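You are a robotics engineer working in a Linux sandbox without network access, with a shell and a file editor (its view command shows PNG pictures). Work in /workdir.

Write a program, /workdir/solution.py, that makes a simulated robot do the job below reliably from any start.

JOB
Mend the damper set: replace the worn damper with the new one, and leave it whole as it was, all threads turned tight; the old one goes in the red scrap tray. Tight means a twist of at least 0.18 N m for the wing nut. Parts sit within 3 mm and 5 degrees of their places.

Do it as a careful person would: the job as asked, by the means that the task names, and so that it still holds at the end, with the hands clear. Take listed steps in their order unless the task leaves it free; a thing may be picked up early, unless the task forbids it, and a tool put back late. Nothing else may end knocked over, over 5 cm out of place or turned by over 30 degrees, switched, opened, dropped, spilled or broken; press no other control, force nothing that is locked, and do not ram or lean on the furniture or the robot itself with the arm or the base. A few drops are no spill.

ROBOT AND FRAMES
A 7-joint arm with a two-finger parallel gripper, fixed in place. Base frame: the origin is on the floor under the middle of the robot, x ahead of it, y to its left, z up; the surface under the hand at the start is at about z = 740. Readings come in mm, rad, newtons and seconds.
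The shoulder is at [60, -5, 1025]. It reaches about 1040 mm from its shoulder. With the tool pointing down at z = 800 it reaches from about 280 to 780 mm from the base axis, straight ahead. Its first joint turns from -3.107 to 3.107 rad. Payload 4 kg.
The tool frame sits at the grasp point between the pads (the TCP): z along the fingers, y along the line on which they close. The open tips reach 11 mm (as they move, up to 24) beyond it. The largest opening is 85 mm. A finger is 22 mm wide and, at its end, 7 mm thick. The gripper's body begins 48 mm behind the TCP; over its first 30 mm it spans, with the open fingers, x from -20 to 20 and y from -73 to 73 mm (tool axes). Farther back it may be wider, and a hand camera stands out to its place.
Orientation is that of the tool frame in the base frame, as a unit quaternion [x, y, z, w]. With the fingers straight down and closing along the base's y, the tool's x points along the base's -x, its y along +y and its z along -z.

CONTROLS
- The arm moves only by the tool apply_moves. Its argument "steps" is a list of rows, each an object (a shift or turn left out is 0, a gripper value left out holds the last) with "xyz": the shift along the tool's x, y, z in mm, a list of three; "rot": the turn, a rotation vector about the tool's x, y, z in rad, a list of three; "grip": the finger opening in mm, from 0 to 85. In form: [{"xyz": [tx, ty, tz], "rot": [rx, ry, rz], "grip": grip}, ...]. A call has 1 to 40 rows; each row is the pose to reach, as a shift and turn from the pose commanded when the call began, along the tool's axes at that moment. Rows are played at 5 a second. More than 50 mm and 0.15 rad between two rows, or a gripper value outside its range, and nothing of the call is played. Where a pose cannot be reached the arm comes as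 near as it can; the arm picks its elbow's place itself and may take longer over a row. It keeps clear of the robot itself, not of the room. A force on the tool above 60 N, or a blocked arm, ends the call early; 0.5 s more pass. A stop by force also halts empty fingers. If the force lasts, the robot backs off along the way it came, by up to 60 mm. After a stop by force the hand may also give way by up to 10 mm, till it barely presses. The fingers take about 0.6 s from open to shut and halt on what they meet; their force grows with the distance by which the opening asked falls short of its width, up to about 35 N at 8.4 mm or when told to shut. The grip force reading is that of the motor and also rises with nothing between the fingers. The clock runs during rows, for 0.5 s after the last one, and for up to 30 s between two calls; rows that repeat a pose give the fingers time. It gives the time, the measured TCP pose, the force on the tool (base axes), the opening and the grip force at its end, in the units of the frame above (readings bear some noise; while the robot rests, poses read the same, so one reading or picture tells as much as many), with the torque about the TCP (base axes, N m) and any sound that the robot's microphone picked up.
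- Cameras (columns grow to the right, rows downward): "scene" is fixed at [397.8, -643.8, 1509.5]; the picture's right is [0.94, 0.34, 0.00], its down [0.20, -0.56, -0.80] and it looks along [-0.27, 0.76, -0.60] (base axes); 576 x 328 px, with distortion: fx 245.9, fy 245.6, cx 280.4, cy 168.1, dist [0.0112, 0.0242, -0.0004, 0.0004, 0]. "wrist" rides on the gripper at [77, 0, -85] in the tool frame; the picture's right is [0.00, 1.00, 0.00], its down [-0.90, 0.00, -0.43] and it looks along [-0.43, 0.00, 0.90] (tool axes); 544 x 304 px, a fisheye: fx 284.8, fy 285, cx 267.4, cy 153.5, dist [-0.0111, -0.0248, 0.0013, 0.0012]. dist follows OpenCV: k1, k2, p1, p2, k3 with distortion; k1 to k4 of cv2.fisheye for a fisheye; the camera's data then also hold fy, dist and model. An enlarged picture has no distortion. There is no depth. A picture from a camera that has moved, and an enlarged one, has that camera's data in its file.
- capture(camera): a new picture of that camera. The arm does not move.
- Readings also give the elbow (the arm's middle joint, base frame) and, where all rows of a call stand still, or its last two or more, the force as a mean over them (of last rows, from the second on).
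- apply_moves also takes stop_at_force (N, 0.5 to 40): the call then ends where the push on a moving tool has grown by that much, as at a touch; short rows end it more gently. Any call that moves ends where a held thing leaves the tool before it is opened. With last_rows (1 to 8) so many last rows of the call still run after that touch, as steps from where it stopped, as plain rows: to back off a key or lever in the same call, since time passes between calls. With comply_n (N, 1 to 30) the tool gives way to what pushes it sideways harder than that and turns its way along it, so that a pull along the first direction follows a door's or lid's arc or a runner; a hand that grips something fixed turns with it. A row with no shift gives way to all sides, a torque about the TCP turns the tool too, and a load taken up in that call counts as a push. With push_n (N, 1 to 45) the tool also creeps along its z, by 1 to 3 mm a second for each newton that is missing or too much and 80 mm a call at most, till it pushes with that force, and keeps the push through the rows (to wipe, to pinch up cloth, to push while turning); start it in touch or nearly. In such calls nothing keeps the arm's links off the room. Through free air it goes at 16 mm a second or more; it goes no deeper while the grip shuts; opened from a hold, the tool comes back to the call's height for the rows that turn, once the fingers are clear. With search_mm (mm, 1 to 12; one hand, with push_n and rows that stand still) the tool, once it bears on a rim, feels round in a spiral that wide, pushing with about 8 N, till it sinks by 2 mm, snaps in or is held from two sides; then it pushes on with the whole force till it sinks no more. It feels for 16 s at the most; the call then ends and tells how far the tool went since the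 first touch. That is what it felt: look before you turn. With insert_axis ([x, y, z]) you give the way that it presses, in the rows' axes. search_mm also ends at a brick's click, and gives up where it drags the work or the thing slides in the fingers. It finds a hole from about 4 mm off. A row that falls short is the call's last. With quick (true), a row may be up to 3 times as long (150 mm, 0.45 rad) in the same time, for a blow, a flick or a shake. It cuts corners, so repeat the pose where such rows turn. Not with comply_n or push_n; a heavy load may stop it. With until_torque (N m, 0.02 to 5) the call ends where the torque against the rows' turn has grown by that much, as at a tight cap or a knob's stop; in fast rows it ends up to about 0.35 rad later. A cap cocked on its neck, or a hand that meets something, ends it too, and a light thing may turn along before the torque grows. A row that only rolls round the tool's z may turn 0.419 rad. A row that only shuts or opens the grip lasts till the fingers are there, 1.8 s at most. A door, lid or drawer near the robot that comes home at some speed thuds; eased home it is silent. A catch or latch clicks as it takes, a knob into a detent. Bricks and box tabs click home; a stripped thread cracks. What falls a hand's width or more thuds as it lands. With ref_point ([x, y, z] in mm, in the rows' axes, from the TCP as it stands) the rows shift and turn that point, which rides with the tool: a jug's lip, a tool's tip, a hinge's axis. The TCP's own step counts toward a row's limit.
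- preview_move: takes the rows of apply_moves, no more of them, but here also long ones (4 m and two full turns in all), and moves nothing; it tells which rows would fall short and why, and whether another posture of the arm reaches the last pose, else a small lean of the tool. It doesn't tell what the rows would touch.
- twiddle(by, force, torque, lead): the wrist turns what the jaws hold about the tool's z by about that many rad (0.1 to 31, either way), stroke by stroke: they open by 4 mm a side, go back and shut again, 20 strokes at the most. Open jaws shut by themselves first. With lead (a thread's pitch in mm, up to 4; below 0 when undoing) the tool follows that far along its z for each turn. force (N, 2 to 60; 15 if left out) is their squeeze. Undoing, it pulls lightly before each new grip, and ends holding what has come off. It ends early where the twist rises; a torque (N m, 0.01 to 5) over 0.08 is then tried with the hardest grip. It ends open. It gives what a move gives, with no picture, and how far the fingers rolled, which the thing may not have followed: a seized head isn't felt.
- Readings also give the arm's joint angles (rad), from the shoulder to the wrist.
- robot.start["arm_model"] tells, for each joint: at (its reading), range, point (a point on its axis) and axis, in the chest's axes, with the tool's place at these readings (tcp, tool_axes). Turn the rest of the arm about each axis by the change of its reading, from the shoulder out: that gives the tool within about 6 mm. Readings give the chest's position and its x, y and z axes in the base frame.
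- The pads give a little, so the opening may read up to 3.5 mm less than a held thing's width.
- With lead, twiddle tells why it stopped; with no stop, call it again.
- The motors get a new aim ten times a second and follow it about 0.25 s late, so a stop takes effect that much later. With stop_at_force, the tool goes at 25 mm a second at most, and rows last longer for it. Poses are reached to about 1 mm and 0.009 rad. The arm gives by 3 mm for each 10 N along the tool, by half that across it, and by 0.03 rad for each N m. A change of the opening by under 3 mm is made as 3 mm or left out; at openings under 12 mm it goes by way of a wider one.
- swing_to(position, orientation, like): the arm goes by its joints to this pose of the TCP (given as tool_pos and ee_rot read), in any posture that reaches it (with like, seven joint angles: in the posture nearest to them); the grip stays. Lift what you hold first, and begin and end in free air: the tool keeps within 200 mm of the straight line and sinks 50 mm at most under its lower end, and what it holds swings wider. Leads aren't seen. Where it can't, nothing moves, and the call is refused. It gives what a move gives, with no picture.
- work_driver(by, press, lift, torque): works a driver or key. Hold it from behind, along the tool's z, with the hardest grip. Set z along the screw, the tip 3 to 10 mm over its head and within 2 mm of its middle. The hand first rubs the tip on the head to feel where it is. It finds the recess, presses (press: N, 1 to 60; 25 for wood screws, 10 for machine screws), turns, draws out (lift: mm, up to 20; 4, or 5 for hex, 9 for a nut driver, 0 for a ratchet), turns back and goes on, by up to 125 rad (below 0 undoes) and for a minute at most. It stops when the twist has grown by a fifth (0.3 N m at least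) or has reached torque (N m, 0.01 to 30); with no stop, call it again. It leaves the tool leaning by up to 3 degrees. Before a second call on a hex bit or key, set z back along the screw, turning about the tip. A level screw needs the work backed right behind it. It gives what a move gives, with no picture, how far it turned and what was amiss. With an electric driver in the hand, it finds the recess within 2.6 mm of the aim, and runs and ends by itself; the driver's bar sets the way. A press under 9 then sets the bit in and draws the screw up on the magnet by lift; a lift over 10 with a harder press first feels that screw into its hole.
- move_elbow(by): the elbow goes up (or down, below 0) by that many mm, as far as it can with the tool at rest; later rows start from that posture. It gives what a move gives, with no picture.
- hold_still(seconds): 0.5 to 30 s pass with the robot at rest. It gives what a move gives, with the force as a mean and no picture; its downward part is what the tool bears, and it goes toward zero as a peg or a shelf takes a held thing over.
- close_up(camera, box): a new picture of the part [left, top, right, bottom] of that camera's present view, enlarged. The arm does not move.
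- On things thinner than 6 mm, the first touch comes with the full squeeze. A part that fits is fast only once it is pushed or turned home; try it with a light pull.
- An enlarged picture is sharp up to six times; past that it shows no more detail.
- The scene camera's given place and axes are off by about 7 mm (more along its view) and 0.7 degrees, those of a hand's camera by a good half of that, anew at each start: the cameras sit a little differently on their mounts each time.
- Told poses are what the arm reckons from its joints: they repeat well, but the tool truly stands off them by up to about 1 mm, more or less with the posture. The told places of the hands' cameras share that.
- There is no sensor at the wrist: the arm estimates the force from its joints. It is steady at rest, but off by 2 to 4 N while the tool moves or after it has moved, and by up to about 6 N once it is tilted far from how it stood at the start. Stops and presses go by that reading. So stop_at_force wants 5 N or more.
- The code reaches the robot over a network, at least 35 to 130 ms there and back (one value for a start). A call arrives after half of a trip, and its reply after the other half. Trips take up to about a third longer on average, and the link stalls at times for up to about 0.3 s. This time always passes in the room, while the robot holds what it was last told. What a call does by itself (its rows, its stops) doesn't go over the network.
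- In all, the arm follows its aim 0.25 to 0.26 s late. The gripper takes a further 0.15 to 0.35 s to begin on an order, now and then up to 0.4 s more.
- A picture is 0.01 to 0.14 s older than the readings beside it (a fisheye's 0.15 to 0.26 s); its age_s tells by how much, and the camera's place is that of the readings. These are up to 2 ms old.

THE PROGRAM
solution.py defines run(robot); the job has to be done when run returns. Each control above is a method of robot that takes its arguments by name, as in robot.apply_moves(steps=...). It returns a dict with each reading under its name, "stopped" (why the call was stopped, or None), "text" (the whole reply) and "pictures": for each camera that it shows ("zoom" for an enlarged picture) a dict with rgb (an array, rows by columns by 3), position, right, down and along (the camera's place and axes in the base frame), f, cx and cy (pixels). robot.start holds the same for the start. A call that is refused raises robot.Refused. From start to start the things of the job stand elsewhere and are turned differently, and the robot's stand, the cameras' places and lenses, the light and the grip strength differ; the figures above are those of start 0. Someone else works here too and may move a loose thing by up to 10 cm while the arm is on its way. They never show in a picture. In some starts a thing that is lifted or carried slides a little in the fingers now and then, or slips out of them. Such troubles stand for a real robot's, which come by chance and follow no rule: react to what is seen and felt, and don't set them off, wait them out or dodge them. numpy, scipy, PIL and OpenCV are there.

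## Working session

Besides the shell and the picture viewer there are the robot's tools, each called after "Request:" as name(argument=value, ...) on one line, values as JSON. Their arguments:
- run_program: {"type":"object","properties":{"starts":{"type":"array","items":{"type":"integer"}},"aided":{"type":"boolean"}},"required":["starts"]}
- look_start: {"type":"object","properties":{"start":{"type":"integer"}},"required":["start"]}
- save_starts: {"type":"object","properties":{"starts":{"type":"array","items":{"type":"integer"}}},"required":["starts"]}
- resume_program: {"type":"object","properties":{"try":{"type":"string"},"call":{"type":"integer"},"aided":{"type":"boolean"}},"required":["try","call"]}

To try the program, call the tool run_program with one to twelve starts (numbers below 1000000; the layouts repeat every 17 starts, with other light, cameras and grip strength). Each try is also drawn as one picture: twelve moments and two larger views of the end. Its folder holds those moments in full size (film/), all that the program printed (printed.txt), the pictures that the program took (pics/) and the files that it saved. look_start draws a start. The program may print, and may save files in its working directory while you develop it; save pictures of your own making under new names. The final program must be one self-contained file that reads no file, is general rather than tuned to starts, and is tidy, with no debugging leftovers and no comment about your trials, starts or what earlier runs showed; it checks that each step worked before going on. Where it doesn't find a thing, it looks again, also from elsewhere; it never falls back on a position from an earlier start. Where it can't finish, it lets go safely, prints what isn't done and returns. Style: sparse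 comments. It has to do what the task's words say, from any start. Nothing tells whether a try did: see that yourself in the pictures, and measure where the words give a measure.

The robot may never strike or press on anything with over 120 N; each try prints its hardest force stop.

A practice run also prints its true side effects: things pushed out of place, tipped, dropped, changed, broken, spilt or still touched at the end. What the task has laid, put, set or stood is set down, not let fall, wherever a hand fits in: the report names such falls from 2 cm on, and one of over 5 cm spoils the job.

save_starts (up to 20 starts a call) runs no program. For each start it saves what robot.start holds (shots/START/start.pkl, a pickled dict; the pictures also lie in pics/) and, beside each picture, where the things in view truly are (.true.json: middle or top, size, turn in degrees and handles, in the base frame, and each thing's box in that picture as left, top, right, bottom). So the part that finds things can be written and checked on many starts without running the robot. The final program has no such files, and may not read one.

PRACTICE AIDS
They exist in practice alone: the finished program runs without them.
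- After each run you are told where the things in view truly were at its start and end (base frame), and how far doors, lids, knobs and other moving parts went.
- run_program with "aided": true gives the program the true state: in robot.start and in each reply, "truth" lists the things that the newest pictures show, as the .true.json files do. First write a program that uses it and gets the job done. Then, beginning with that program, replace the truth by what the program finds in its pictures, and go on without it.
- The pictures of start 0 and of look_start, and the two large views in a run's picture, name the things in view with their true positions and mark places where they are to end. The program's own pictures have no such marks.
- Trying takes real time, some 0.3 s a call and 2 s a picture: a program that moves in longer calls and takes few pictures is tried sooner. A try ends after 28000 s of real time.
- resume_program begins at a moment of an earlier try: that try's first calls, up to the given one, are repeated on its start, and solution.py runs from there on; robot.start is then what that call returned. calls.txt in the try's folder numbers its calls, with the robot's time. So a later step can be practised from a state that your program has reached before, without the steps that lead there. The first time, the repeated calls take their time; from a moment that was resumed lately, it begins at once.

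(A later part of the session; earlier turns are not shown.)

```bash
cd /workdir && wc -l src/*.py && cat build.sh && cat src/a_head.py src/b_shape.py src/c_vision.py
```

```text
  105 src/a_head.py
  115 src/b_shape.py
  202 src/c_vision.py
  147 src/d_models.py
  202 src/e_find.py
  270 src/f_arm.py
  172 src/g_parts.py
  241 src/h_bench.py
  269 src/i_hands.py
  306 src/j_job.py
 2029 total
#!/bin/sh
cat src/*.py "$@" > solution.py
"""Replaces the worn damper of the damper set.

Lengths are in mm, angles in rad. A pose is a pair (position, rotation matrix).
"""
from contextlib import suppress
from copy import copy
from functools import cached_property, lru_cache, partial

import cv2
import numpy as np
from scipy import ndimage
from scipy.optimize import least_squares
from scipy.spatial import KDTree
from scipy.spatial.transform import Rotation

PI = np.pi
EX, EY, EZ = np.eye(3)
TABLE = 740.0


class Trouble(Exception):
    """A step that cannot be finished."""


def vec(*v):
    return np.array(v, float)


def norm(v):
    return np.linalg.norm(v, axis=-1)


def unit(v):
    return v / np.maximum(norm(v), 1e-9)[..., None]


def turn(w):
    return cv2.Rodrigues(np.asarray(w, float))[0]


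def rotvec(R):
    return Rotation.from_matrix(R).as_rotvec()


def wrap(a, period=2 * PI):
    return (a + period / 2) % period - period / 2


def ramp(x, lo, hi):
    return np.clip((x - lo) / (hi - lo), 0, 1)


def heading(v):
    return float(np.arctan2(v[1], v[0]))


def put(pose, points):
    return points @ pose[1].T + pose[0]


def chain(a, b):
    return put(a, b[0]), a[1] @ b[1]


def inverse(pose):
    return -pose[0] @ pose[1], pose[1].T


def nudge(pose, x):
    return pose[0] + x[:3], turn(x[3:6]) @ pose[1]


def raised(pose, dz):
    return pose[0] + dz * EZ, pose[1]


def level(x, y, yaw=0.0, height=0.0):
    return vec(x, y, TABLE + height), turn(yaw * EZ)


def swivel(pose, point, w):
    """The pose turned by w, in its own axes, about one of its points."""
    return chain(pose, (point - turn(w) @ point, turn(w)))


def stepwise(start, goal, step, angle):
    (p, R), w = start, rotvec(goal[1] @ start[1].T)
    n = int(max(norm(goal[0] - p) / step, norm(w) / angle)) + 1
    return [(p + (goal[0] - p) * k / n, turn(w * k / n) @ R) for k in range(1, n + 1)]


def cheapest(options):
    """The (cost, choice) that costs least; the choice is None where all are out of the question."""
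    return min([(np.inf, None), *options], key=lambda option: option[0])


def lattice(*axes):
    return np.stack(np.meshgrid(*axes, indexing="ij"), -1).reshape(-1, len(axes)).astype(float)


def pointing(yaw, tilt=0.0):
    """Tool axes with the camera on the side `yaw`; a tilt swings the fingers that way and lifts the camera."""
    return turn(yaw * EZ) @ turn(-tilt * EY) @ np.diag([1.0, -1.0, -1.0])


# ---------------------------------------------------------------- shapes

class Shape:
    """A union of convex prisms, with samples along the edges that show in pictures."""

    def __init__(self, step=2.0, most=100):
        self.step, self.most = step, most
        self.solids = []
        self.rows = []

    def _edge(self, points, tangent, n1, n2, radius=0.0, outline=False):
        for p, t in zip(points, np.broadcast_to(tangent, points.shape)):
            self.rows.append(np.r_[p, t, n1, n2, radius, outline])

    def _spread(self, a, b):
        n = np.clip(int(norm(b - a) / self.step + 0.37), 1, self.most)
        return a + np.outer((np.arange(n) + 0.5) / n, b - a)

    def prism(self, polygon, lo, hi, axes=np.eye(3), origin=0.0, edges=True, rounded=()):
        """A counter-clockwise polygon in the first two axes, drawn out along the third."""
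        polygon = np.array(polygon, float)
        low, high = (np.c_[polygon, np.full(len(polygon), w)] @ axes + origin for w in (lo, hi))
        side = unit(np.roll(polygon, -1, 0) - polygon)
        out = np.c_[side[:, 1], -side[:, 0], 0 * side[:, 0]] @ axes
        normals = np.vstack([out, -axes[2], axes[2]])
        offsets = (normals * np.vstack([low, low[0], high[0]])).sum(1)
        self.solids.append((normals, offsets, np.vstack([low, high])))
        for i in range(len(polygon) if edges else 0):
            j = (i + 1) % len(polygon)
            for ring, cap in ((low, -axes[2]), (high, axes[2])):
                self._edge(self._spread(ring[i], ring[j]), unit(ring[j] - ring[i]), out[i], cap)
            self._edge(self._spread(low[i], high[i]), axes[2], out[i - 1], out[i], outline=i in rounded)

    def box(self, x, y, z, edges=True):
        self.prism([(x[0], y[0]), (x[1], y[0]), (x[1], y[1]), (x[0], y[1])], *z, edges=edges)

    def rod(self, a, b, radius, edges=True):
        a, b = vec(*a), vec(*b)
        w = unit(b - a)
        u = unit(np.cross(w, np.eye(3)[np.argmin(abs(w))]))
        angles = np.arange(10) * PI / 5
        circle = radius * np.c_[np.cos(angles), np.sin(angles)]
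        self.prism(circle, 0, norm(b - a), np.array([u, np.cross(w, u), w]), a, edges=False)
        for r in (radius, -radius) if edges else ():
            self._edge(self._spread(a, b), w, 0 * w, 0 * w, r)

    def ring(self, centre, radius, facing=1, wall=0):
        """A level circle; wall is +1 for the rim of a rod, -1 for the rim of a hole."""
        for a in np.linspace(0, 2 * PI, max(16, int(2 * PI * radius / self.step + 0.37)), endpoint=False):
            out = vec(np.cos(a), np.sin(a), 0)
            self._edge((centre + radius * out)[None], np.cross(EZ, out), facing * EZ, out if wall > 0 else facing * EZ)

    def knob(self, centre, radius, count):
        """The outline of an upright rod's round end, counted several times."""
        for tangent in (EX, -EX, EY, -EY):
            self._edge(np.tile(centre, (count, 1)), tangent, 0 * EZ, 0 * EZ, radius)

    def add(self, other, pose, edges=True):
        p, R = pose
        for normals, offsets, corners in other.solids:
            self.solids.append((normals @ R.T, offsets + normals @ R.T @ p, put(pose, corners)))
        for row in other.rows if edges else ():
            self.rows.append(np.r_[put(pose, row[:3]), (row[3:12].reshape(3, 3) @ R.T).ravel(), row[12:]])
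        return self

    def done(self):
        rows = np.array(self.rows).reshape(-1, 14)
        self.points, self.tangents, self.n1, self.n2 = (rows[:, i:i + 3] for i in (0, 3, 6, 9))
        self.radii, self.outline = rows[:, 12], rows[:, 13] > 0
        self.corners = np.vstack([solid[2] for solid in self.solids])
        return self

    def samples(self, eye, which=slice(None)):
        points = self.points[which]
        return points + self.radii[which, None] * unit(np.cross(self.tangents[which], points - eye))

    def facing(self, eye):
        view = unit(eye - self.points)
        a, b = (view * self.n1).sum(1), (view * self.n2).sum(1)
        crease = np.where(self.outline, a * b < 0, np.maximum(a, b) > 0.06)
        return np.where(self.radii != 0, abs((view * self.tangents).sum(1)) < 0.97, crease)

    def hides(self, eye, points, grow=-0.12):
        hidden = np.zeros(len(points), bool)
        rays = points - eye
        for normals, offsets, _ in self.solids:
            rate = rays @ normals.T
            t = (offsets + grow - normals @ eye) / np.where(abs(rate) < 1e-9, 1e-9, rate)
            inward = rate <= -1e-9
            hidden |= np.where(inward, t, 0).max(1) < np.where(inward, 1, t).min(1).clip(None, 1)
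        return hidden

    def gap(self, points):
        """A lower bound on each point's distance from the shape; negative inside."""
        return np.min([(points @ normals.T - offsets).max(1) for normals, offsets, _ in self.solids], 0)

    def scatter(self, nearest, farthest):
        """Random points within that range of distances from the shape."""
        points = np.random.default_rng(0).uniform(self.corners.min(0) - 7, self.corners.max(0) + 7, (20000, 3))
        gap = self.gap(points)
        return points[(gap > nearest) & (gap < farthest)]

    @cached_property
    def body(self):
        return self.scatter(-np.inf, 0)

    @cached_property
    def middle(self):
        return self.body.mean(0)

    @cached_property
    def radius(self):
        return norm(self.corners - self.middle).max()


# ---------------------------------------------------------------- pictures

CAMERA_AXES = np.array([[0, 1, 0], [-0.9026, 0, -0.4305], [-0.4305, 0, 0.9026]]).T
CAMERA_AXES = Rotation.from_matrix(CAMERA_AXES).as_matrix()
CAMERA_PLACE = vec(77, 0, -84)
MOUNT_SPREAD = vec(4, 4, 4, 0.008, 0.008, 0.008, 0.003)


class Shot:
    """A picture with its camera. A hand camera's mount is corrected by the shared array `mount`."""

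    def __init__(self, picture, tool_pos=None, opening=85.0, mount=None, table=None):
        self.rgb = picture["rgb"]
        self.size = vec(*self.rgb.shape[1::-1])
        self.focal = vec(picture["f"], picture.get("fy", picture["f"]))
        self.centre = vec(picture["cx"], picture["cy"])
        self.lens, self.dist = picture.get("model"), picture.get("dist")
        axes = Rotation.from_matrix(np.array([picture[k] for k in ("right", "down", "along")]).T).as_matrix()
        self.fixed = vec(*picture["position"]), axes
        self.tool = None if tool_pos is None else (vec(*tool_pos), axes @ CAMERA_AXES.T)
        self.opening = round(opening)
        self.mount = np.zeros(7) if mount is None else mount
        self.table = self.table_colour() if table is None else table

    @cached_property
    def tone(self):
        return cv2.GaussianBlur(np.sqrt(self.rgb.astype(np.float32) + 6) * 16, (0, 0), 0.8)

    @cached_property
    def logs(self):
        r, g, b = cv2.split(np.log(cv2.GaussianBlur(self.rgb.astype(np.float32), (0, 0), 0.7) + 8))
        return np.dstack([r - g, b - g, (r + g + b) / 3])

    def table_colour(self):
        points = lattice(np.arange(-900, 900, 15), np.arange(-900, 900, 15), [TABLE])
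        seen = lookup(self.logs, self.project(points[self.sees(points)]))
        return np.median(seen[seen[:, 0] < np.percentile(seen[:, 0], 10) + 0.05], 0)

    @cached_property
    def paint(self):
        """How well each pixel suits each colour, judged against the green of the table."""
        red, blue, light = cv2.split(self.logs - self.table)
        sheen = ramp(norm(self.logs[..., :2]), 0.12, 0.07) * ramp(light, 0.1, 0.3)
        grey = ramp(red, 0.09, 0.16) * ramp(red, 0.34, 0.28) * ramp(blue, -0.06, -0.01)
        return dict(green=ramp(abs(red), 0.15, 0.08), other=ramp(abs(red), 0.08, 0.15),
                    white=np.maximum(grey * ramp(blue, 0.2, 0.14) * ramp(light, -0.15, 0.15), sheen),
                    gold=ramp(red, 0.15, 0.25) * ramp(blue, -0.16, -0.3), red=ramp(red, 0.6, 0.8),
                    felt=ramp(red, -0.15, -0.35))

    @cached_property
    def green(self):
        return cv2.erode(cv2.medianBlur(np.float32(self.paint["green"] > 0.5), 3), np.ones((3, 3)))

    @cached_property
    def lit(self):
        return np.float32(self.logs[..., 2] > np.median(self.logs[self.green > 0, 2]) - 0.25)

    def camera(self, mount=None, tool=None):
        if self.tool is None:
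            return self.fixed
        mount = self.mount if mount is None else mount
        return chain(tool or self.tool, nudge((CAMERA_PLACE, CAMERA_AXES), mount))

    @property
    def eye(self):
        return self.camera()[0]

    def project(self, points, mount=None, tool=None):
        eye, axes = self.camera(mount, tool)
        local = (points - eye) @ axes
        flat = local[..., :2] / np.maximum(local[..., 2:], 1e-3)
        if self.lens:
            r = np.maximum(norm(flat), 1e-9)[..., None]
            k = self.dist
            if self.lens == "fisheye":
                a = np.arctan(r)
                flat = flat * a / r * (1 + a ** 2 * (k[0] + a ** 2 * (k[1] + a ** 2 * (k[2] + a ** 2 * k[3]))))
            else:
                flat = flat * (1 + k[0] * r ** 2 + k[1] * r ** 4)
        return self.centre + flat * self.focal * (1 + (self.mount if mount is None else mount)[6])

    def from_tool(self):
        """The same picture, with the tool's frame as its world."""
        shot = copy(self)
        shot.tool = np.zeros(3), np.eye(3)
        return shot

    def colour(self, name, points):
        return lookup(self.paint[name], self.project(points)) * self.sees(points)

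    def inside(self, uv, margin=2):
        return ((uv > margin) & (uv < self.size - 1 - margin)).all(-1)

    def sees(self, points, margin=2):
        """Which points are in the picture and not behind the fingers."""
        flat = points.reshape(-1, 3)
        seen = self.inside(self.project(flat), margin)
        if self.tool is not None:
            back = inverse(self.tool)
            seen[seen] = ~fingers(self.opening).hides(put(back, self.eye), put(back, flat[seen]), 1.0)
        return seen.reshape(points.shape[:-1])


def lookup(image, uv):
    flat = uv.reshape(-1, 2).astype(np.float32)
    count = len(flat)
    grid = np.resize(flat, (count // 1024 + 1, 1024, 2)) if count else np.zeros((1, 1024, 2), np.float32)
    values = cv2.remap(image, grid, None, cv2.INTER_LINEAR, borderMode=cv2.BORDER_REPLICATE)
    return values.reshape((-1,) + image.shape[2:])[:count].reshape(uv.shape[:-1] + image.shape[2:])


def visible_edges(shot, shape, pose, others=()):
    """The edge samples in sight, and how many to judge by, so that a pose buried in other things cannot score."""
    eye = put(inverse(pose), shot.eye)
    which = np.flatnonzero(shape.facing(eye))
    which = which[shot.sees(put(pose, shape.samples(eye, which)), 4)]
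    local = shape.samples(eye, which)
    hidden = shape.hides(eye, local)
    in_the_open = (~hidden).sum()
    for other, other_pose in others:
        back = inverse(other_pose)
        hidden |= other.hides(put(back, shot.eye), put(back, put(pose, local)), 0.5)
    return which[~hidden], local[~hidden], max((~hidden).sum(), 0.4 * in_the_open)


def match_edges(shot, shape, pose, reach, others=()):
    """Finds each visible edge sample in the picture, within about `reach` mm of where it should be."""
    which, local, tried = visible_edges(shot, shape, pose, others)
    points = put(pose, local)
    uv = shot.project(points)
    along = unit(shot.project(points + 0.1 * shape.tangents[which] @ pose[1].T) - uv)
    across = along[:, ::-1] * [1, -1]
    scale = shot.focal[0] / norm(points - shot.eye)
    sigma = np.maximum(reach * scale / 2, 0.9)
    span = int(2.5 * sigma.max(initial=1)) + 3
    steps = np.arange(-span, span + 1)
    line = uv[:, None] + steps[:, None] * across[:, None]
    smear = np.clip(0.25 * scale, 0.7, 2.0)[:, None, None] * along[:, None]
    profile = np.mean([lookup(shot.tone, line + k * smear) for k in range(-2, 3)], 0)
    slope = norm(np.gradient(profile, axis=1))
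    middle = slope[:, 1:-1]
    peak = (middle >= slope[:, :-2]) & (middle > slope[:, 2:]) & (middle > 2.5)
    merit = peak * np.minimum(middle, 20) * np.exp(-0.5 * (steps[1:-1] / sigma[:, None]) ** 2)
    best, rows = merit.argmax(1), np.arange(len(uv))
    a, b, c = (slope[rows, best + k] for k in range(3))
    shift = steps[best + 1] + 0.5 * (a - c) / np.minimum(a - 2 * b + c, -1e-6)
    found = (merit[rows, best] > 0) & (abs(shift) < 2.5 * sigma)
    return dict(which=which[found], local=local[found], uv=(uv + shift[:, None] * across)[found],
                across=across[found], weight=np.minimum(b / 10, 1)[found], sigma=sigma[found],
                scale=scale[found], shift=shift[found], tried=tried)


def agreement(matches):
    """The share of edge samples that have an edge right where they should."""
    close = sum((abs(m["shift"]) < np.maximum(0.25 * m["scale"], 0.8)).sum() for m in matches)
    return close / max(sum(m["tried"] for m in matches), 20)


def fit(shots, shape, pose, spread, reaches, others=(), calibrate=False, play=0.25):
    """Aligns a shape with the edges in the shots and returns its pose and their agreement.

    spread is how far the pose may be off (3 shifts, 3 turns); play is the arm's error from shot to shot.
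    """
    mount = shots[0].mount
    wobble = np.tile(vec(1, 1, 1, 0.002, 0.002, 0.002) * (play if len(shots) > 1 else 1e-4), len(shots))
    prior = np.r_[spread, MOUNT_SPREAD if calibrate else np.full(7, 1e-6), wobble]
    x = np.zeros(len(prior))
    x[6:13] = mount
    aim = np.zeros(len(prior))
    aim[6:13] = 0 if calibrate else mount
    tools = [shot.tool for shot in shots]

    def residual(i, m, y):
        tool = tools[i] and nudge(tools[i], y[13 + 6 * i:])
        uv = shots[i].project(put(nudge(pose, y), m["local"]), y[6:13], tool)
        return ((uv - m["uv"]) * m["across"]).sum(1)

    def match(reach):
        for i, shot in enumerate(shots):
            shot.tool = tools[i] and nudge(tools[i], x[13 + 6 * i:])
        return [match_edges(shot, shape, nudge(pose, x), reach, others) for shot in shots]

    for reach in reaches:
        matches = match(reach)
        for _ in range(3):
            H, g = np.diag(prior ** -2.0), (x - aim) / prior ** 2
            for i, m in enumerate(matches):
                free = np.r_[0:13 if calibrate else 6, 13 + 6 * i:19 + 6 * i]
                r = residual(i, m, x)
                J = np.array([residual(i, m, x + 1e-5 * (np.arange(len(x)) == k)) - r for k in free]).T / 1e-5
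                w = m["weight"] / (1 + (r / (0.6 * m["sigma"])) ** 2) / (1.5 * m["sigma"]) ** 2
                H[np.ix_(free, free)] += J.T @ (w[:, None] * J)
                g[free] += J.T @ (w * r)
            x -= np.linalg.solve(H, g)
        if calibrate:
            mount[:] = x[6:13]
    score = agreement(match(0.3))
    for shot, tool in zip(shots, tools):
        shot.tool = tool
    return nudge(pose, x), score
```

```bash
cd /workdir && cat src/d_models.py src/e_find.py
```

```text
# ---------------------------------------------------------------- the parts
# The set's frame lies on the table under the rail's middle, with y along the rail.
# A damper's frame lies between the ends of its head, z up, with the wire on its -y side.

SIDE_VIEW, END_VIEW = np.array([EX, EZ, -EY]), np.array([EY, EZ, EX])
SLOTS = [(vec(0, -68.6 + 29 * i, 84.6), np.eye(3)) for i in range(6)]
WIRE_END = vec(0, -13.5, -56.4)
GUIDE_TOP, STRING_TOP, RAIL_SEAT, RAIL_TOP, STUD_TOP, STUD_Y = 57.5, 74.3, 100.0, 116.0, 122.0, 108.0
TRAY_FLOOR, THREAD_PITCH = 4.0, 1.0


def damper_shape(step):
    shape = Shape(step)
    outline = [(-27, -3.4), (27, -3.4), (27, 3.5), (19.7, 8.9), (7.9, 11.2), (-7.9, 11.2), (-19.7, 8.9), (-27, 3.5)]
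    shape.prism(outline, -5.7, 5.7, SIDE_VIEW, rounded=(3, 4, 5, 6))
    for x in ((7.9, 26.9), (-26.9, -7.9)):
        shape.prism([(-5.7, -3.4), (-5.7, -5.4), (-0.9, -17.4), (0.9, -17.4), (5.7, -5.4), (5.7, -3.4)], *x, END_VIEW)
    shape.rod((0, -5.7, 3.9), (0, -11.5, 3.9), 1.1)
    shape.rod((0, -11.5, 3.9), (0, -13.5, 1.9), 1.1, False)
    shape.rod((0, -13.5, 1.9), WIRE_END, 1.1)
    shape.knob(WIRE_END, 1.1, int(12 / step ** 2))
    return shape.done()


def nut_shape():
    shape = Shape(0.8)
    shape.rod((0, 0, 0), (0, 0, 9), 7)
    for z, facing in ((9, 1), (0, -1)):
        shape.ring(z * EZ, 7, facing, wall=1)
        shape.ring(z * EZ, 3.13, facing)
    for s in (1, -1):
        shape.prism([(7, 0), (16, 8.9), (15.6, 17.9), (9.1, 17.9), (5.2, 9)], -1.57, 1.57, SIDE_VIEW * [[s], [1], [s]])
    return shape.done()


def rail_shape():
    shape = Shape(1.2, 18)
    shape.box((-8.9, 8.9), (-120.9, 120.9), (4.1, 16))
    shape.box((-8, 8), (-89.5, 89.5), (0, 4.1), False)
    shape.step = 0.7
    for y in (STUD_Y, -STUD_Y):
        shape.ring(vec(0, y, 16), 3.4)
        shape.ring(vec(0, y, 4.1), 3.4, -1)
    return shape.done()


def frame_shape(fine=True):
    shape = Shape(4.0)
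    shape.box((-103, 103), (-135, 135), (0, 12.3))
    shape.box((-11, 11), (-99.5, 99.5), (44.5, GUIDE_TOP), fine)
    for s in (1, -1):
        shape.box(sorted((s * 78.8, s * 100)), (-104, 104), (12.3, 67.8))
        shape.rod((0, s * STUD_Y, 12.3), (0, s * STUD_Y, 104), 6.9)
        shape.rod((0, s * STUD_Y, 104), (0, s * STUD_Y, STUD_TOP - 2), 2.85, fine)
        shape.rod((0, s * STUD_Y, STUD_TOP - 2), (0, s * STUD_Y, STUD_TOP), 1.95, False)
        if fine:
            shape.ring(vec(0, s * STUD_Y, 104), 6.9, wall=1)
            shape.ring(vec(0, s * STUD_Y, STUD_TOP), 1.95, wall=1)
    for (_, y, _), _ in SLOTS if fine else ():
        shape.ring(vec(0, y + WIRE_END[1], GUIDE_TOP), 5.15)
        for side in (y - 4.5, y + 4.5):
            shape.rod((-91, side, 72.9), (91, side, 72.9), 1.4)
            for x in (-94.3, 94.3):
                shape.rod((x, side, 67.8), (x, side, 79), 2.6)
                shape.ring(vec(x, side, 79), 2.6, wall=1)
    return shape


@lru_cache(None)
def set_shape(slots, rail, fine=True):
    shape, damper = frame_shape(fine), damper_shape(4.0)
    for i in slots:
        shape.add(damper, SLOTS[i], fine)
    if rail:
        shape.add(RAIL, (RAIL_SEAT * EZ, np.eye(3)))
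    return shape.done()


def stud_shape():
    shape = Shape(0.4)
    shape.rod((0, 0, RAIL_TOP - STUD_TOP), (0, 0, -2), 2.85)
    shape.rod((0, 0, -2), (0, 0, 0), 1.95, False)
    shape.ring(0 * EZ, 1.95, wall=1)
    return shape.done()


@lru_cache(None)
def bulk_shape(rail, nuts):
    """Bounds of the whole set as seen from above, for keeping the hand off it."""
    boxes = [((-103, 103), (-135, 135), 12.3), ((-91, 91), (-75, 83), STRING_TOP), ((-11, 11), (-100, 100), GUIDE_TOP),
             ((-27, 27), (-84, 83), 96)]
    for s, nut in zip((-1, 1), nuts):
        boxes += [((78 * s, 100 * s), (-104, 104), 68), ((91 * s, 97 * s), (-76, 84), 79),
                  ((-7, 7), (101 * s, 115 * s), 104), ((-4, 4), (104 * s, 112 * s), STUD_TOP)]
        boxes += [((-9, 9), (0, 121 * s), RAIL_TOP)] * rail + [((-16, 16), (92 * s, 124 * s), 134)] * nut
    shape = Shape()
    for x, y, top in boxes:
        shape.box(sorted(x), sorted(y), (0, top), False)
    return shape.done()


def tray_shape():
    shape = Shape()
    shape.box((-65, 65), (-75, 75), (0, TRAY_FLOOR), False)
    for s in (1, -1):
        shape.box(sorted((s * 58, s * 67)), (-77, 77), (0, 26), False)
        shape.box((-67, 67), sorted((s * 68, s * 77)), (0, 26), False)
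    return shape.done()


def tip_reach(opening):
    return np.interp(opening, [0, 14, 30, 44, 54, 70, 85], [24, 24, 23.2, 21.6, 19.8, 16, 11])


@lru_cache(None)
def fingers(opening):
    """Generous bounds of what the fingers hide from the hand camera."""
    shape, tip, h = Shape(), tip_reach(opening), opening / 2
    for s in (1, -1):
        shape.box((-11, 11), sorted((s * (h + 0.3), s * (h + 8))), (tip - 38, tip), False)
        shape.box((-8, 8), sorted((s * (h + 7), s * (h + 17))), (tip - 38, tip - 3), False)
        shape.box((-19, 19), sorted((s * max(h - 30, 0), s * (h + 42))), (-70, tip - 40), False)
    return shape.done()


@lru_cache(None)
def hand_points(opening):
    """Points on the outside of the hand, its camera and the wrist, in the tool's frame."""
    tip, h = tip_reach(opening), opening / 2
    knuckle = max(65, h + 32)
    rings = (43, -85), (43, -105), (43, -130), (43, -170), (43, -220), (65, -270), (72, -310), (65, -350), (30, -380)
    side = np.vstack([lattice(np.linspace(-11, 11, 12), [h + 0.5], [tip]),
                      lattice([-11, 0, 11], [h + 0.5, h + 7.5], tip - vec(0, 3, 6, 12, 20, 29, 38)),
                      lattice([-8, 0, 8], [h + 16], tip - vec(11, 20, 29)),
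                      lattice([-14, 0, 14], [h + 8, h + 19, h + 30], tip - vec(38, 52)),
                      lattice([-20, -7, 7, 20], np.linspace(0, knuckle, 7), [-48]),
                      lattice([-20, -7, 7, 20], [knuckle], [-60, -72, -84]),
                      lattice([-58, -47], [0, 12, 24], [-80, -100, -120]),
                      lattice([80], [0, 22, 45], [-130, -155]),
                      [(x, y, z) for x, z in ((67, -91), (78, -86), (88, -81), (93, -92), (98, -104)) for y in (0, 7, 14)],
                      [(r * np.cos(a), r * np.sin(a), z) for a in np.linspace(0, PI, 10) for r, z in rings]])
    return np.vstack([side, side * [1, -1, 1]])


DAMPER, NUT, RAIL, STUD, TRAY = damper_shape(1.2), nut_shape(), rail_shape(), stud_shape(), tray_shape()


# ---------------------------------------------------------------- finding things

def within(x, y, x0=-1.0, y0=-1.0):
    return lambda u, v: (u < x) & (v < y) & (u > x0) & (v > y0)


def border(x, y, width):
    return lambda u, v: (u < x + width) & (v < y + width) & ((u > x) | (v > y))


# How a thing looks from above: its height, its size, the cell for the search, and (colour, weight, region).
SET_LOOK = 60, 180, 6, [("gold", 0.4, within(102, 104, 77)), ("gold", -0.4, within(25, 100)), ("other", 0.3, within(90, 115)),
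                        ("green", 0.3, border(112, 140, 24)), ("gold", -0.5, border(125, 150, 24)),
                        ("red", -0.5, within(90, 115))]
TRAY_LOOK = 18, 115, 4, [("red", 1, within(62, 72)), ("red", -1, border(67, 77, 10))]
FELT_LOOK = 15, 38, 1.5, [("white", 1, within(25, 4, 9)), ("white", -0.7, within(5.5, 4)), ("white", -1, border(29, 11, 6)),
                          ("other", -0.3, border(29, 24, 6))]


def scan(shot, look, centre, half, count=1):
    """The places round a centre that best show a look, as (score, pose); half a turn is not told apart."""
    height, size, cell, pattern = look
    span, near = np.arange(-half - size, half + size, cell), np.arange(-int(size / cell), int(size / cell) + 1) * cell
    points = lattice(centre[0] + span, centre[1] + span, [TABLE + height]).reshape(len(span), -1, 3)
    uv, seen = shot.project(points), shot.sees(points)
    layers = {name: np.float32(lookup(shot.paint[name], uv) * seen) for name, _, _ in pattern}
    yaws = np.linspace(0, PI, int(1.5 * size / cell), endpoint=False)
    best, turned = np.full(seen.shape, -1.0), np.zeros(seen.shape)
    for yaw in yaws:
        u, v = abs(lattice(near, near) @ turn(yaw * EZ)[:2, :2]).T.reshape(2, len(near), -1)
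        kernels = dict.fromkeys(layers, 0)
        for name, weight, region in pattern:
            kernels[name] += weight * region(u, v) / region(u, v).sum()
        score = sum(cv2.filter2D(layers[name], -1, kernels[name], borderType=cv2.BORDER_CONSTANT) for name in layers)
        turned[score > best] = yaw
        best = np.maximum(best, score)
    best[norm(points[..., :2] - centre[:2]) > half] = -1
    places = []
    for _ in range(count):
        i = np.unravel_index(best.argmax(), best.shape)
        places.append((best[i], level(*points[i][:2], turned[i], height)))
        best[norm(points - points[i]) < 0.6 * size] = -1
    return places


def resting(shape, R, place):
    """The pose in which a shape, turned by R, lies with its middle over a place."""
    corners = shape.corners @ R.T
    low, high = corners.min(0), corners.max(0)
    return place - vec(*(low + high)[:2] / 2, low[2]), R


def lying(pitch, roll=0.0, yaw=0.0):
    """A damper's axes: at pitch 0 the wire lies under the head, at PI it lies on top."""
    return turn(yaw * EZ) @ turn((PI / 2 + pitch) * EX) @ turn(roll * EZ)


def on_ray(shot, point, z):
    return point + (shot.eye - point) * (z - point[2]) / (shot.eye[2] - point[2])


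def damper_guesses(shot, felts):
    for flip in (0, PI):
        for pitch, roll in ((0, 0), (0, 0.38), (0, -0.38), (0.73, 0), (PI / 2, 0), (PI, 0)):
            R = turn(flip * EZ) @ felts[1] @ lying(pitch, roll)
            middle = put(resting(DAMPER, R, TABLE * EZ), -10.5 * EZ)
            yield on_ray(shot, felts[0], middle[2] + 3) - 3 * EZ + 10.5 * R[:, 2], R


def best_fit(shots, shape, guesses, spread, reach, others=()):
    """Fits each guess roughly, the best few finely, and returns the best pose with its agreement."""
    rough = [fit(shots, shape, guess, spread, (reach, 0.6 * reach, 0.35 * reach), others) for guess in guesses]
    rough.sort(key=lambda result: -result[1])
    fine = [fit(shots, shape, pose, spread, (0.4 * reach, 1.2, 0.8, 0.5), others) for pose, _ in rough[:3]]
    return max(fine, key=lambda result: result[1])


def place_camera(shots, shape, pose, spread):
    """Fits the shape in each shot alone, then finds the camera's mount and the pose that agree with all."""
    guesses = [pose] + [(pose[0] + shift, pose[1]) for shift in lattice([-8, 8], [-8, 8], [0])]
    found = [best_fit([shot], shape, guesses, (8, 8, 8, 0.015, 0.015, 0.02), 10) for shot in shots]
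    corners, prior = lattice([-100, 100], [-110, 110], [10, 100]), np.r_[spread, MOUNT_SPREAD]
    seen = [(shot, shot.project(put(alone, corners)), ramp(score, 0.3, 0.5)) for shot, (alone, score) in zip(shots, found)]

    def residual(x):
        points, mount = put(nudge(pose, x * prior), corners), (x * prior)[6:]
        return np.concatenate([x] + [weight * (shot.project(points, mount) - uv).ravel() for shot, uv, weight in seen])

    x = least_squares(residual, np.zeros(len(prior)), loss="soft_l1").x * prior
    shots[0].mount[:] = x[6:]
    return nudge(pose, x)


def square(centre, half):
    return centre + lattice([-half, half], [-half, half], [0])


def bare(shots, points, shaded=False):
    """Which points lie over bare table. Dark green may be a glossy wall, so there the space above must be empty too."""
    columns = (points * [1, 1, 0])[:, None] + np.outer(TABLE + np.arange(0, 91, 7), EZ)
    free = np.zeros(len(points), bool)
    for shot in shots:
        uv = shot.project(columns)
        green = (lookup(shot.green, uv) > 0.8) & shot.inside(uv)
        free |= green[:, 0] & ((lookup(shot.lit, uv[:, 0]) > 0.8) | green.all(1) | shaded)
    return free


def covered(shot, things):
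    """The pixels on and round the (shape, pose) things."""
    mask = np.zeros(shot.rgb.shape[:2], np.uint8)
    for shape, pose in things:
        uv = shot.project(put(pose, shape.points))
        if shot.inside(uv).any():
            cv2.fillConvexPoly(mask, cv2.convexHull(np.int32(uv[shot.inside(uv, -30)] + 0.5)), 1)
    return cv2.dilate(mask, None, iterations=2) > 0


def changes(old, new, gone, present):
    """How surely each pixel shows something new, by two pictures from one place; NaN where there is no telling."""
    points = put(new.camera(), lattice([-150, 0, 150], [-100, 0, 100], [330]))
    shift = cv2.estimateAffine2D(old.project(points), new.project(points))[0]
    was = cv2.warpAffine(old.logs, shift, new.logs.shape[1::-1], borderMode=cv2.BORDER_REPLICATE)
    now = new.logs - np.median(new.logs - was, (0, 1))
    step = now - np.clip(now, (cv2.erode(was, None) + was) / 2, (cv2.dilate(was, None) + was) / 2)
    sure = ramp(norm(cv2.medianBlur(step, 3) * [1, 0.8, 0.22]), 0.035, 0.1)
    sure[covered(new, [thing for thing in gone if on_table(*thing)])] = 1
    sure[covered(new, [thing for thing in gone if not on_table(*thing)] + present)] = np.nan
    return np.float32(np.where(new.paint["green"] > 0.9, 0, sure))


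def on_table(shape, pose):
    return put(pose, shape.corners)[:, 2].min() < TABLE + 3.2 and put(pose, shape.middle)[2] < TABLE + 25


def presence(views, blocker, points):
    """How surely something new stands at each point, by the (shot, changes) views that have it in sight."""
    votes = np.array([np.where(shot.inside(uv := shot.project(points)), lookup(image, uv), np.nan) for shot, image in views])
    likely, back = np.nansum(votes, 0) > 0.8, inverse(blocker[1])
    for row, (shot, _) in zip(votes, views):
        hidden = ~shot.sees(points[likely]) | blocker[0].hides(put(back, shot.eye), put(back, points[likely]))
        row[likely] = np.where(hidden, np.nan, row[likely])
    return np.nansum(votes, 0) / (np.isfinite(votes).sum(0) + 0.6) * likely


def lumps(shape, sense, bench, last, count=5):
    """Places on the bench where most is new within the shape's size; those near its last place are favoured."""
    axes = np.arange(-400, 190, 4.0), np.arange(-480, 480, 4.0), np.arange(3, 140, 4.0)
    cells = put(bench, lattice(*axes))
    volume = np.concatenate([sense(part) for part in np.array_split(cells, 6)]).reshape([len(axis) for axis in axes])
    mass = ndimage.gaussian_filter(ramp(volume, 0.45, 0.85), shape.body.std(0).max() / 6, mode="constant").ravel()
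    mass *= 0.5 ** (norm((cells - last)[:, :2]) / 150)
    for _ in range(count):
        yield (middle := cells[mass.argmax()])
        mass[norm((cells - middle)[:, :2]) < 0.6 * shape.radius + 12] = 0


def likely_poses(shape, sense, centre, count=60):
    """Poses near a centre in which the shape fills what is new and little else, the best first, and the best merit."""
    rng = np.random.default_rng(0)
    cell, half = 1.2 + shape.radius / 50, 1.4 * shape.radius + 22
    axes = [np.arange(c - half, c + half, cell) for c in centre[:2]] + [np.arange(TABLE, TABLE + 170, cell)]
    cells = lattice(*axes)
    volume = sense(cells)
    grid = np.pad(volume.reshape([len(axis) for axis in axes]), 1)
    probes = np.vstack([shape.body[:80], rng.choice(shape.points, 40), shape.scatter(3.5, 7)[:90]]) - shape.middle

    def merit(p, turned):
        points = p[:, None] + probes @ turned.inv().as_matrix()
        values = grid[tuple(np.int32(np.clip((points - cells[0]) / cell + 1.5, 0, np.array(grid.shape) - 1)).T)]
        return values[:120].mean(0) - 0.6 * values[120:].mean(0) - ramp(norm((p - centre)[:, :2]), 0.4 * half, half)

    odds = volume ** 6 * np.exp(-(norm((cells - centre)[:, :2]) / shape.radius) ** 2) + 1e-12
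    p, turned = cells[rng.choice(len(cells), 1500, p=odds / odds.sum())], Rotation.random(1500, random_state=1)
    best = merit(p, turned)
    for size in np.geomspace(1, 0.1, 140):
        steps = size * rng.normal(size=(2, len(p), 3)) * rng.random((2, len(p), 1)) ** 2
        q, tried = p + 0.5 * shape.radius * steps[0], Rotation.from_rotvec(0.8 * steps[1]) * turned
        better = (score := merit(q, tried)) > best
        p[better], turned[better], best[better] = q[better], tried[better], score[better]
    kept = []
    for i in np.argsort(-best):
        if len(kept) < count and all(norm(p[i] - p[k]) > 5 or (turned[i].inv() * turned[k]).magnitude() > 0.4 for k in kept):
            kept.append(i)
    return [(p[i] - turned[i].apply(shape.middle), turned[i].as_matrix()) for i in kept], best.max()


def any_fit(shots, shape, guesses, others):
    """Fits a shape that may lie any way up, and tries the poses that look much like the best one."""
    spread = np.r_[4, 4, 4, np.full(3, 6 / shape.radius)]
    long, across = np.eye(3)[np.argsort(-shape.body.std(0))[:2]]
    best = best_fit(shots, shape, guesses, spread, 5, others)
    for _ in range(3):
        twins = [swivel(swivel(best[0], shape.middle, roll * long), shape.middle, flip * across)
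                 for roll, flip in lattice(np.arange(12) * PI / 6, [0, PI])]
        twins += [chain(best[0], (shift * long, np.eye(3))) for shift in np.linspace(-0.3, 0.3, 13) * shape.radius]
        last, best = best, max(best, best_fit(shots, shape, twins, spread, 5, others), key=lambda result: result[1])
        if best[1] < last[1] + 0.03:
            break
    return best
```

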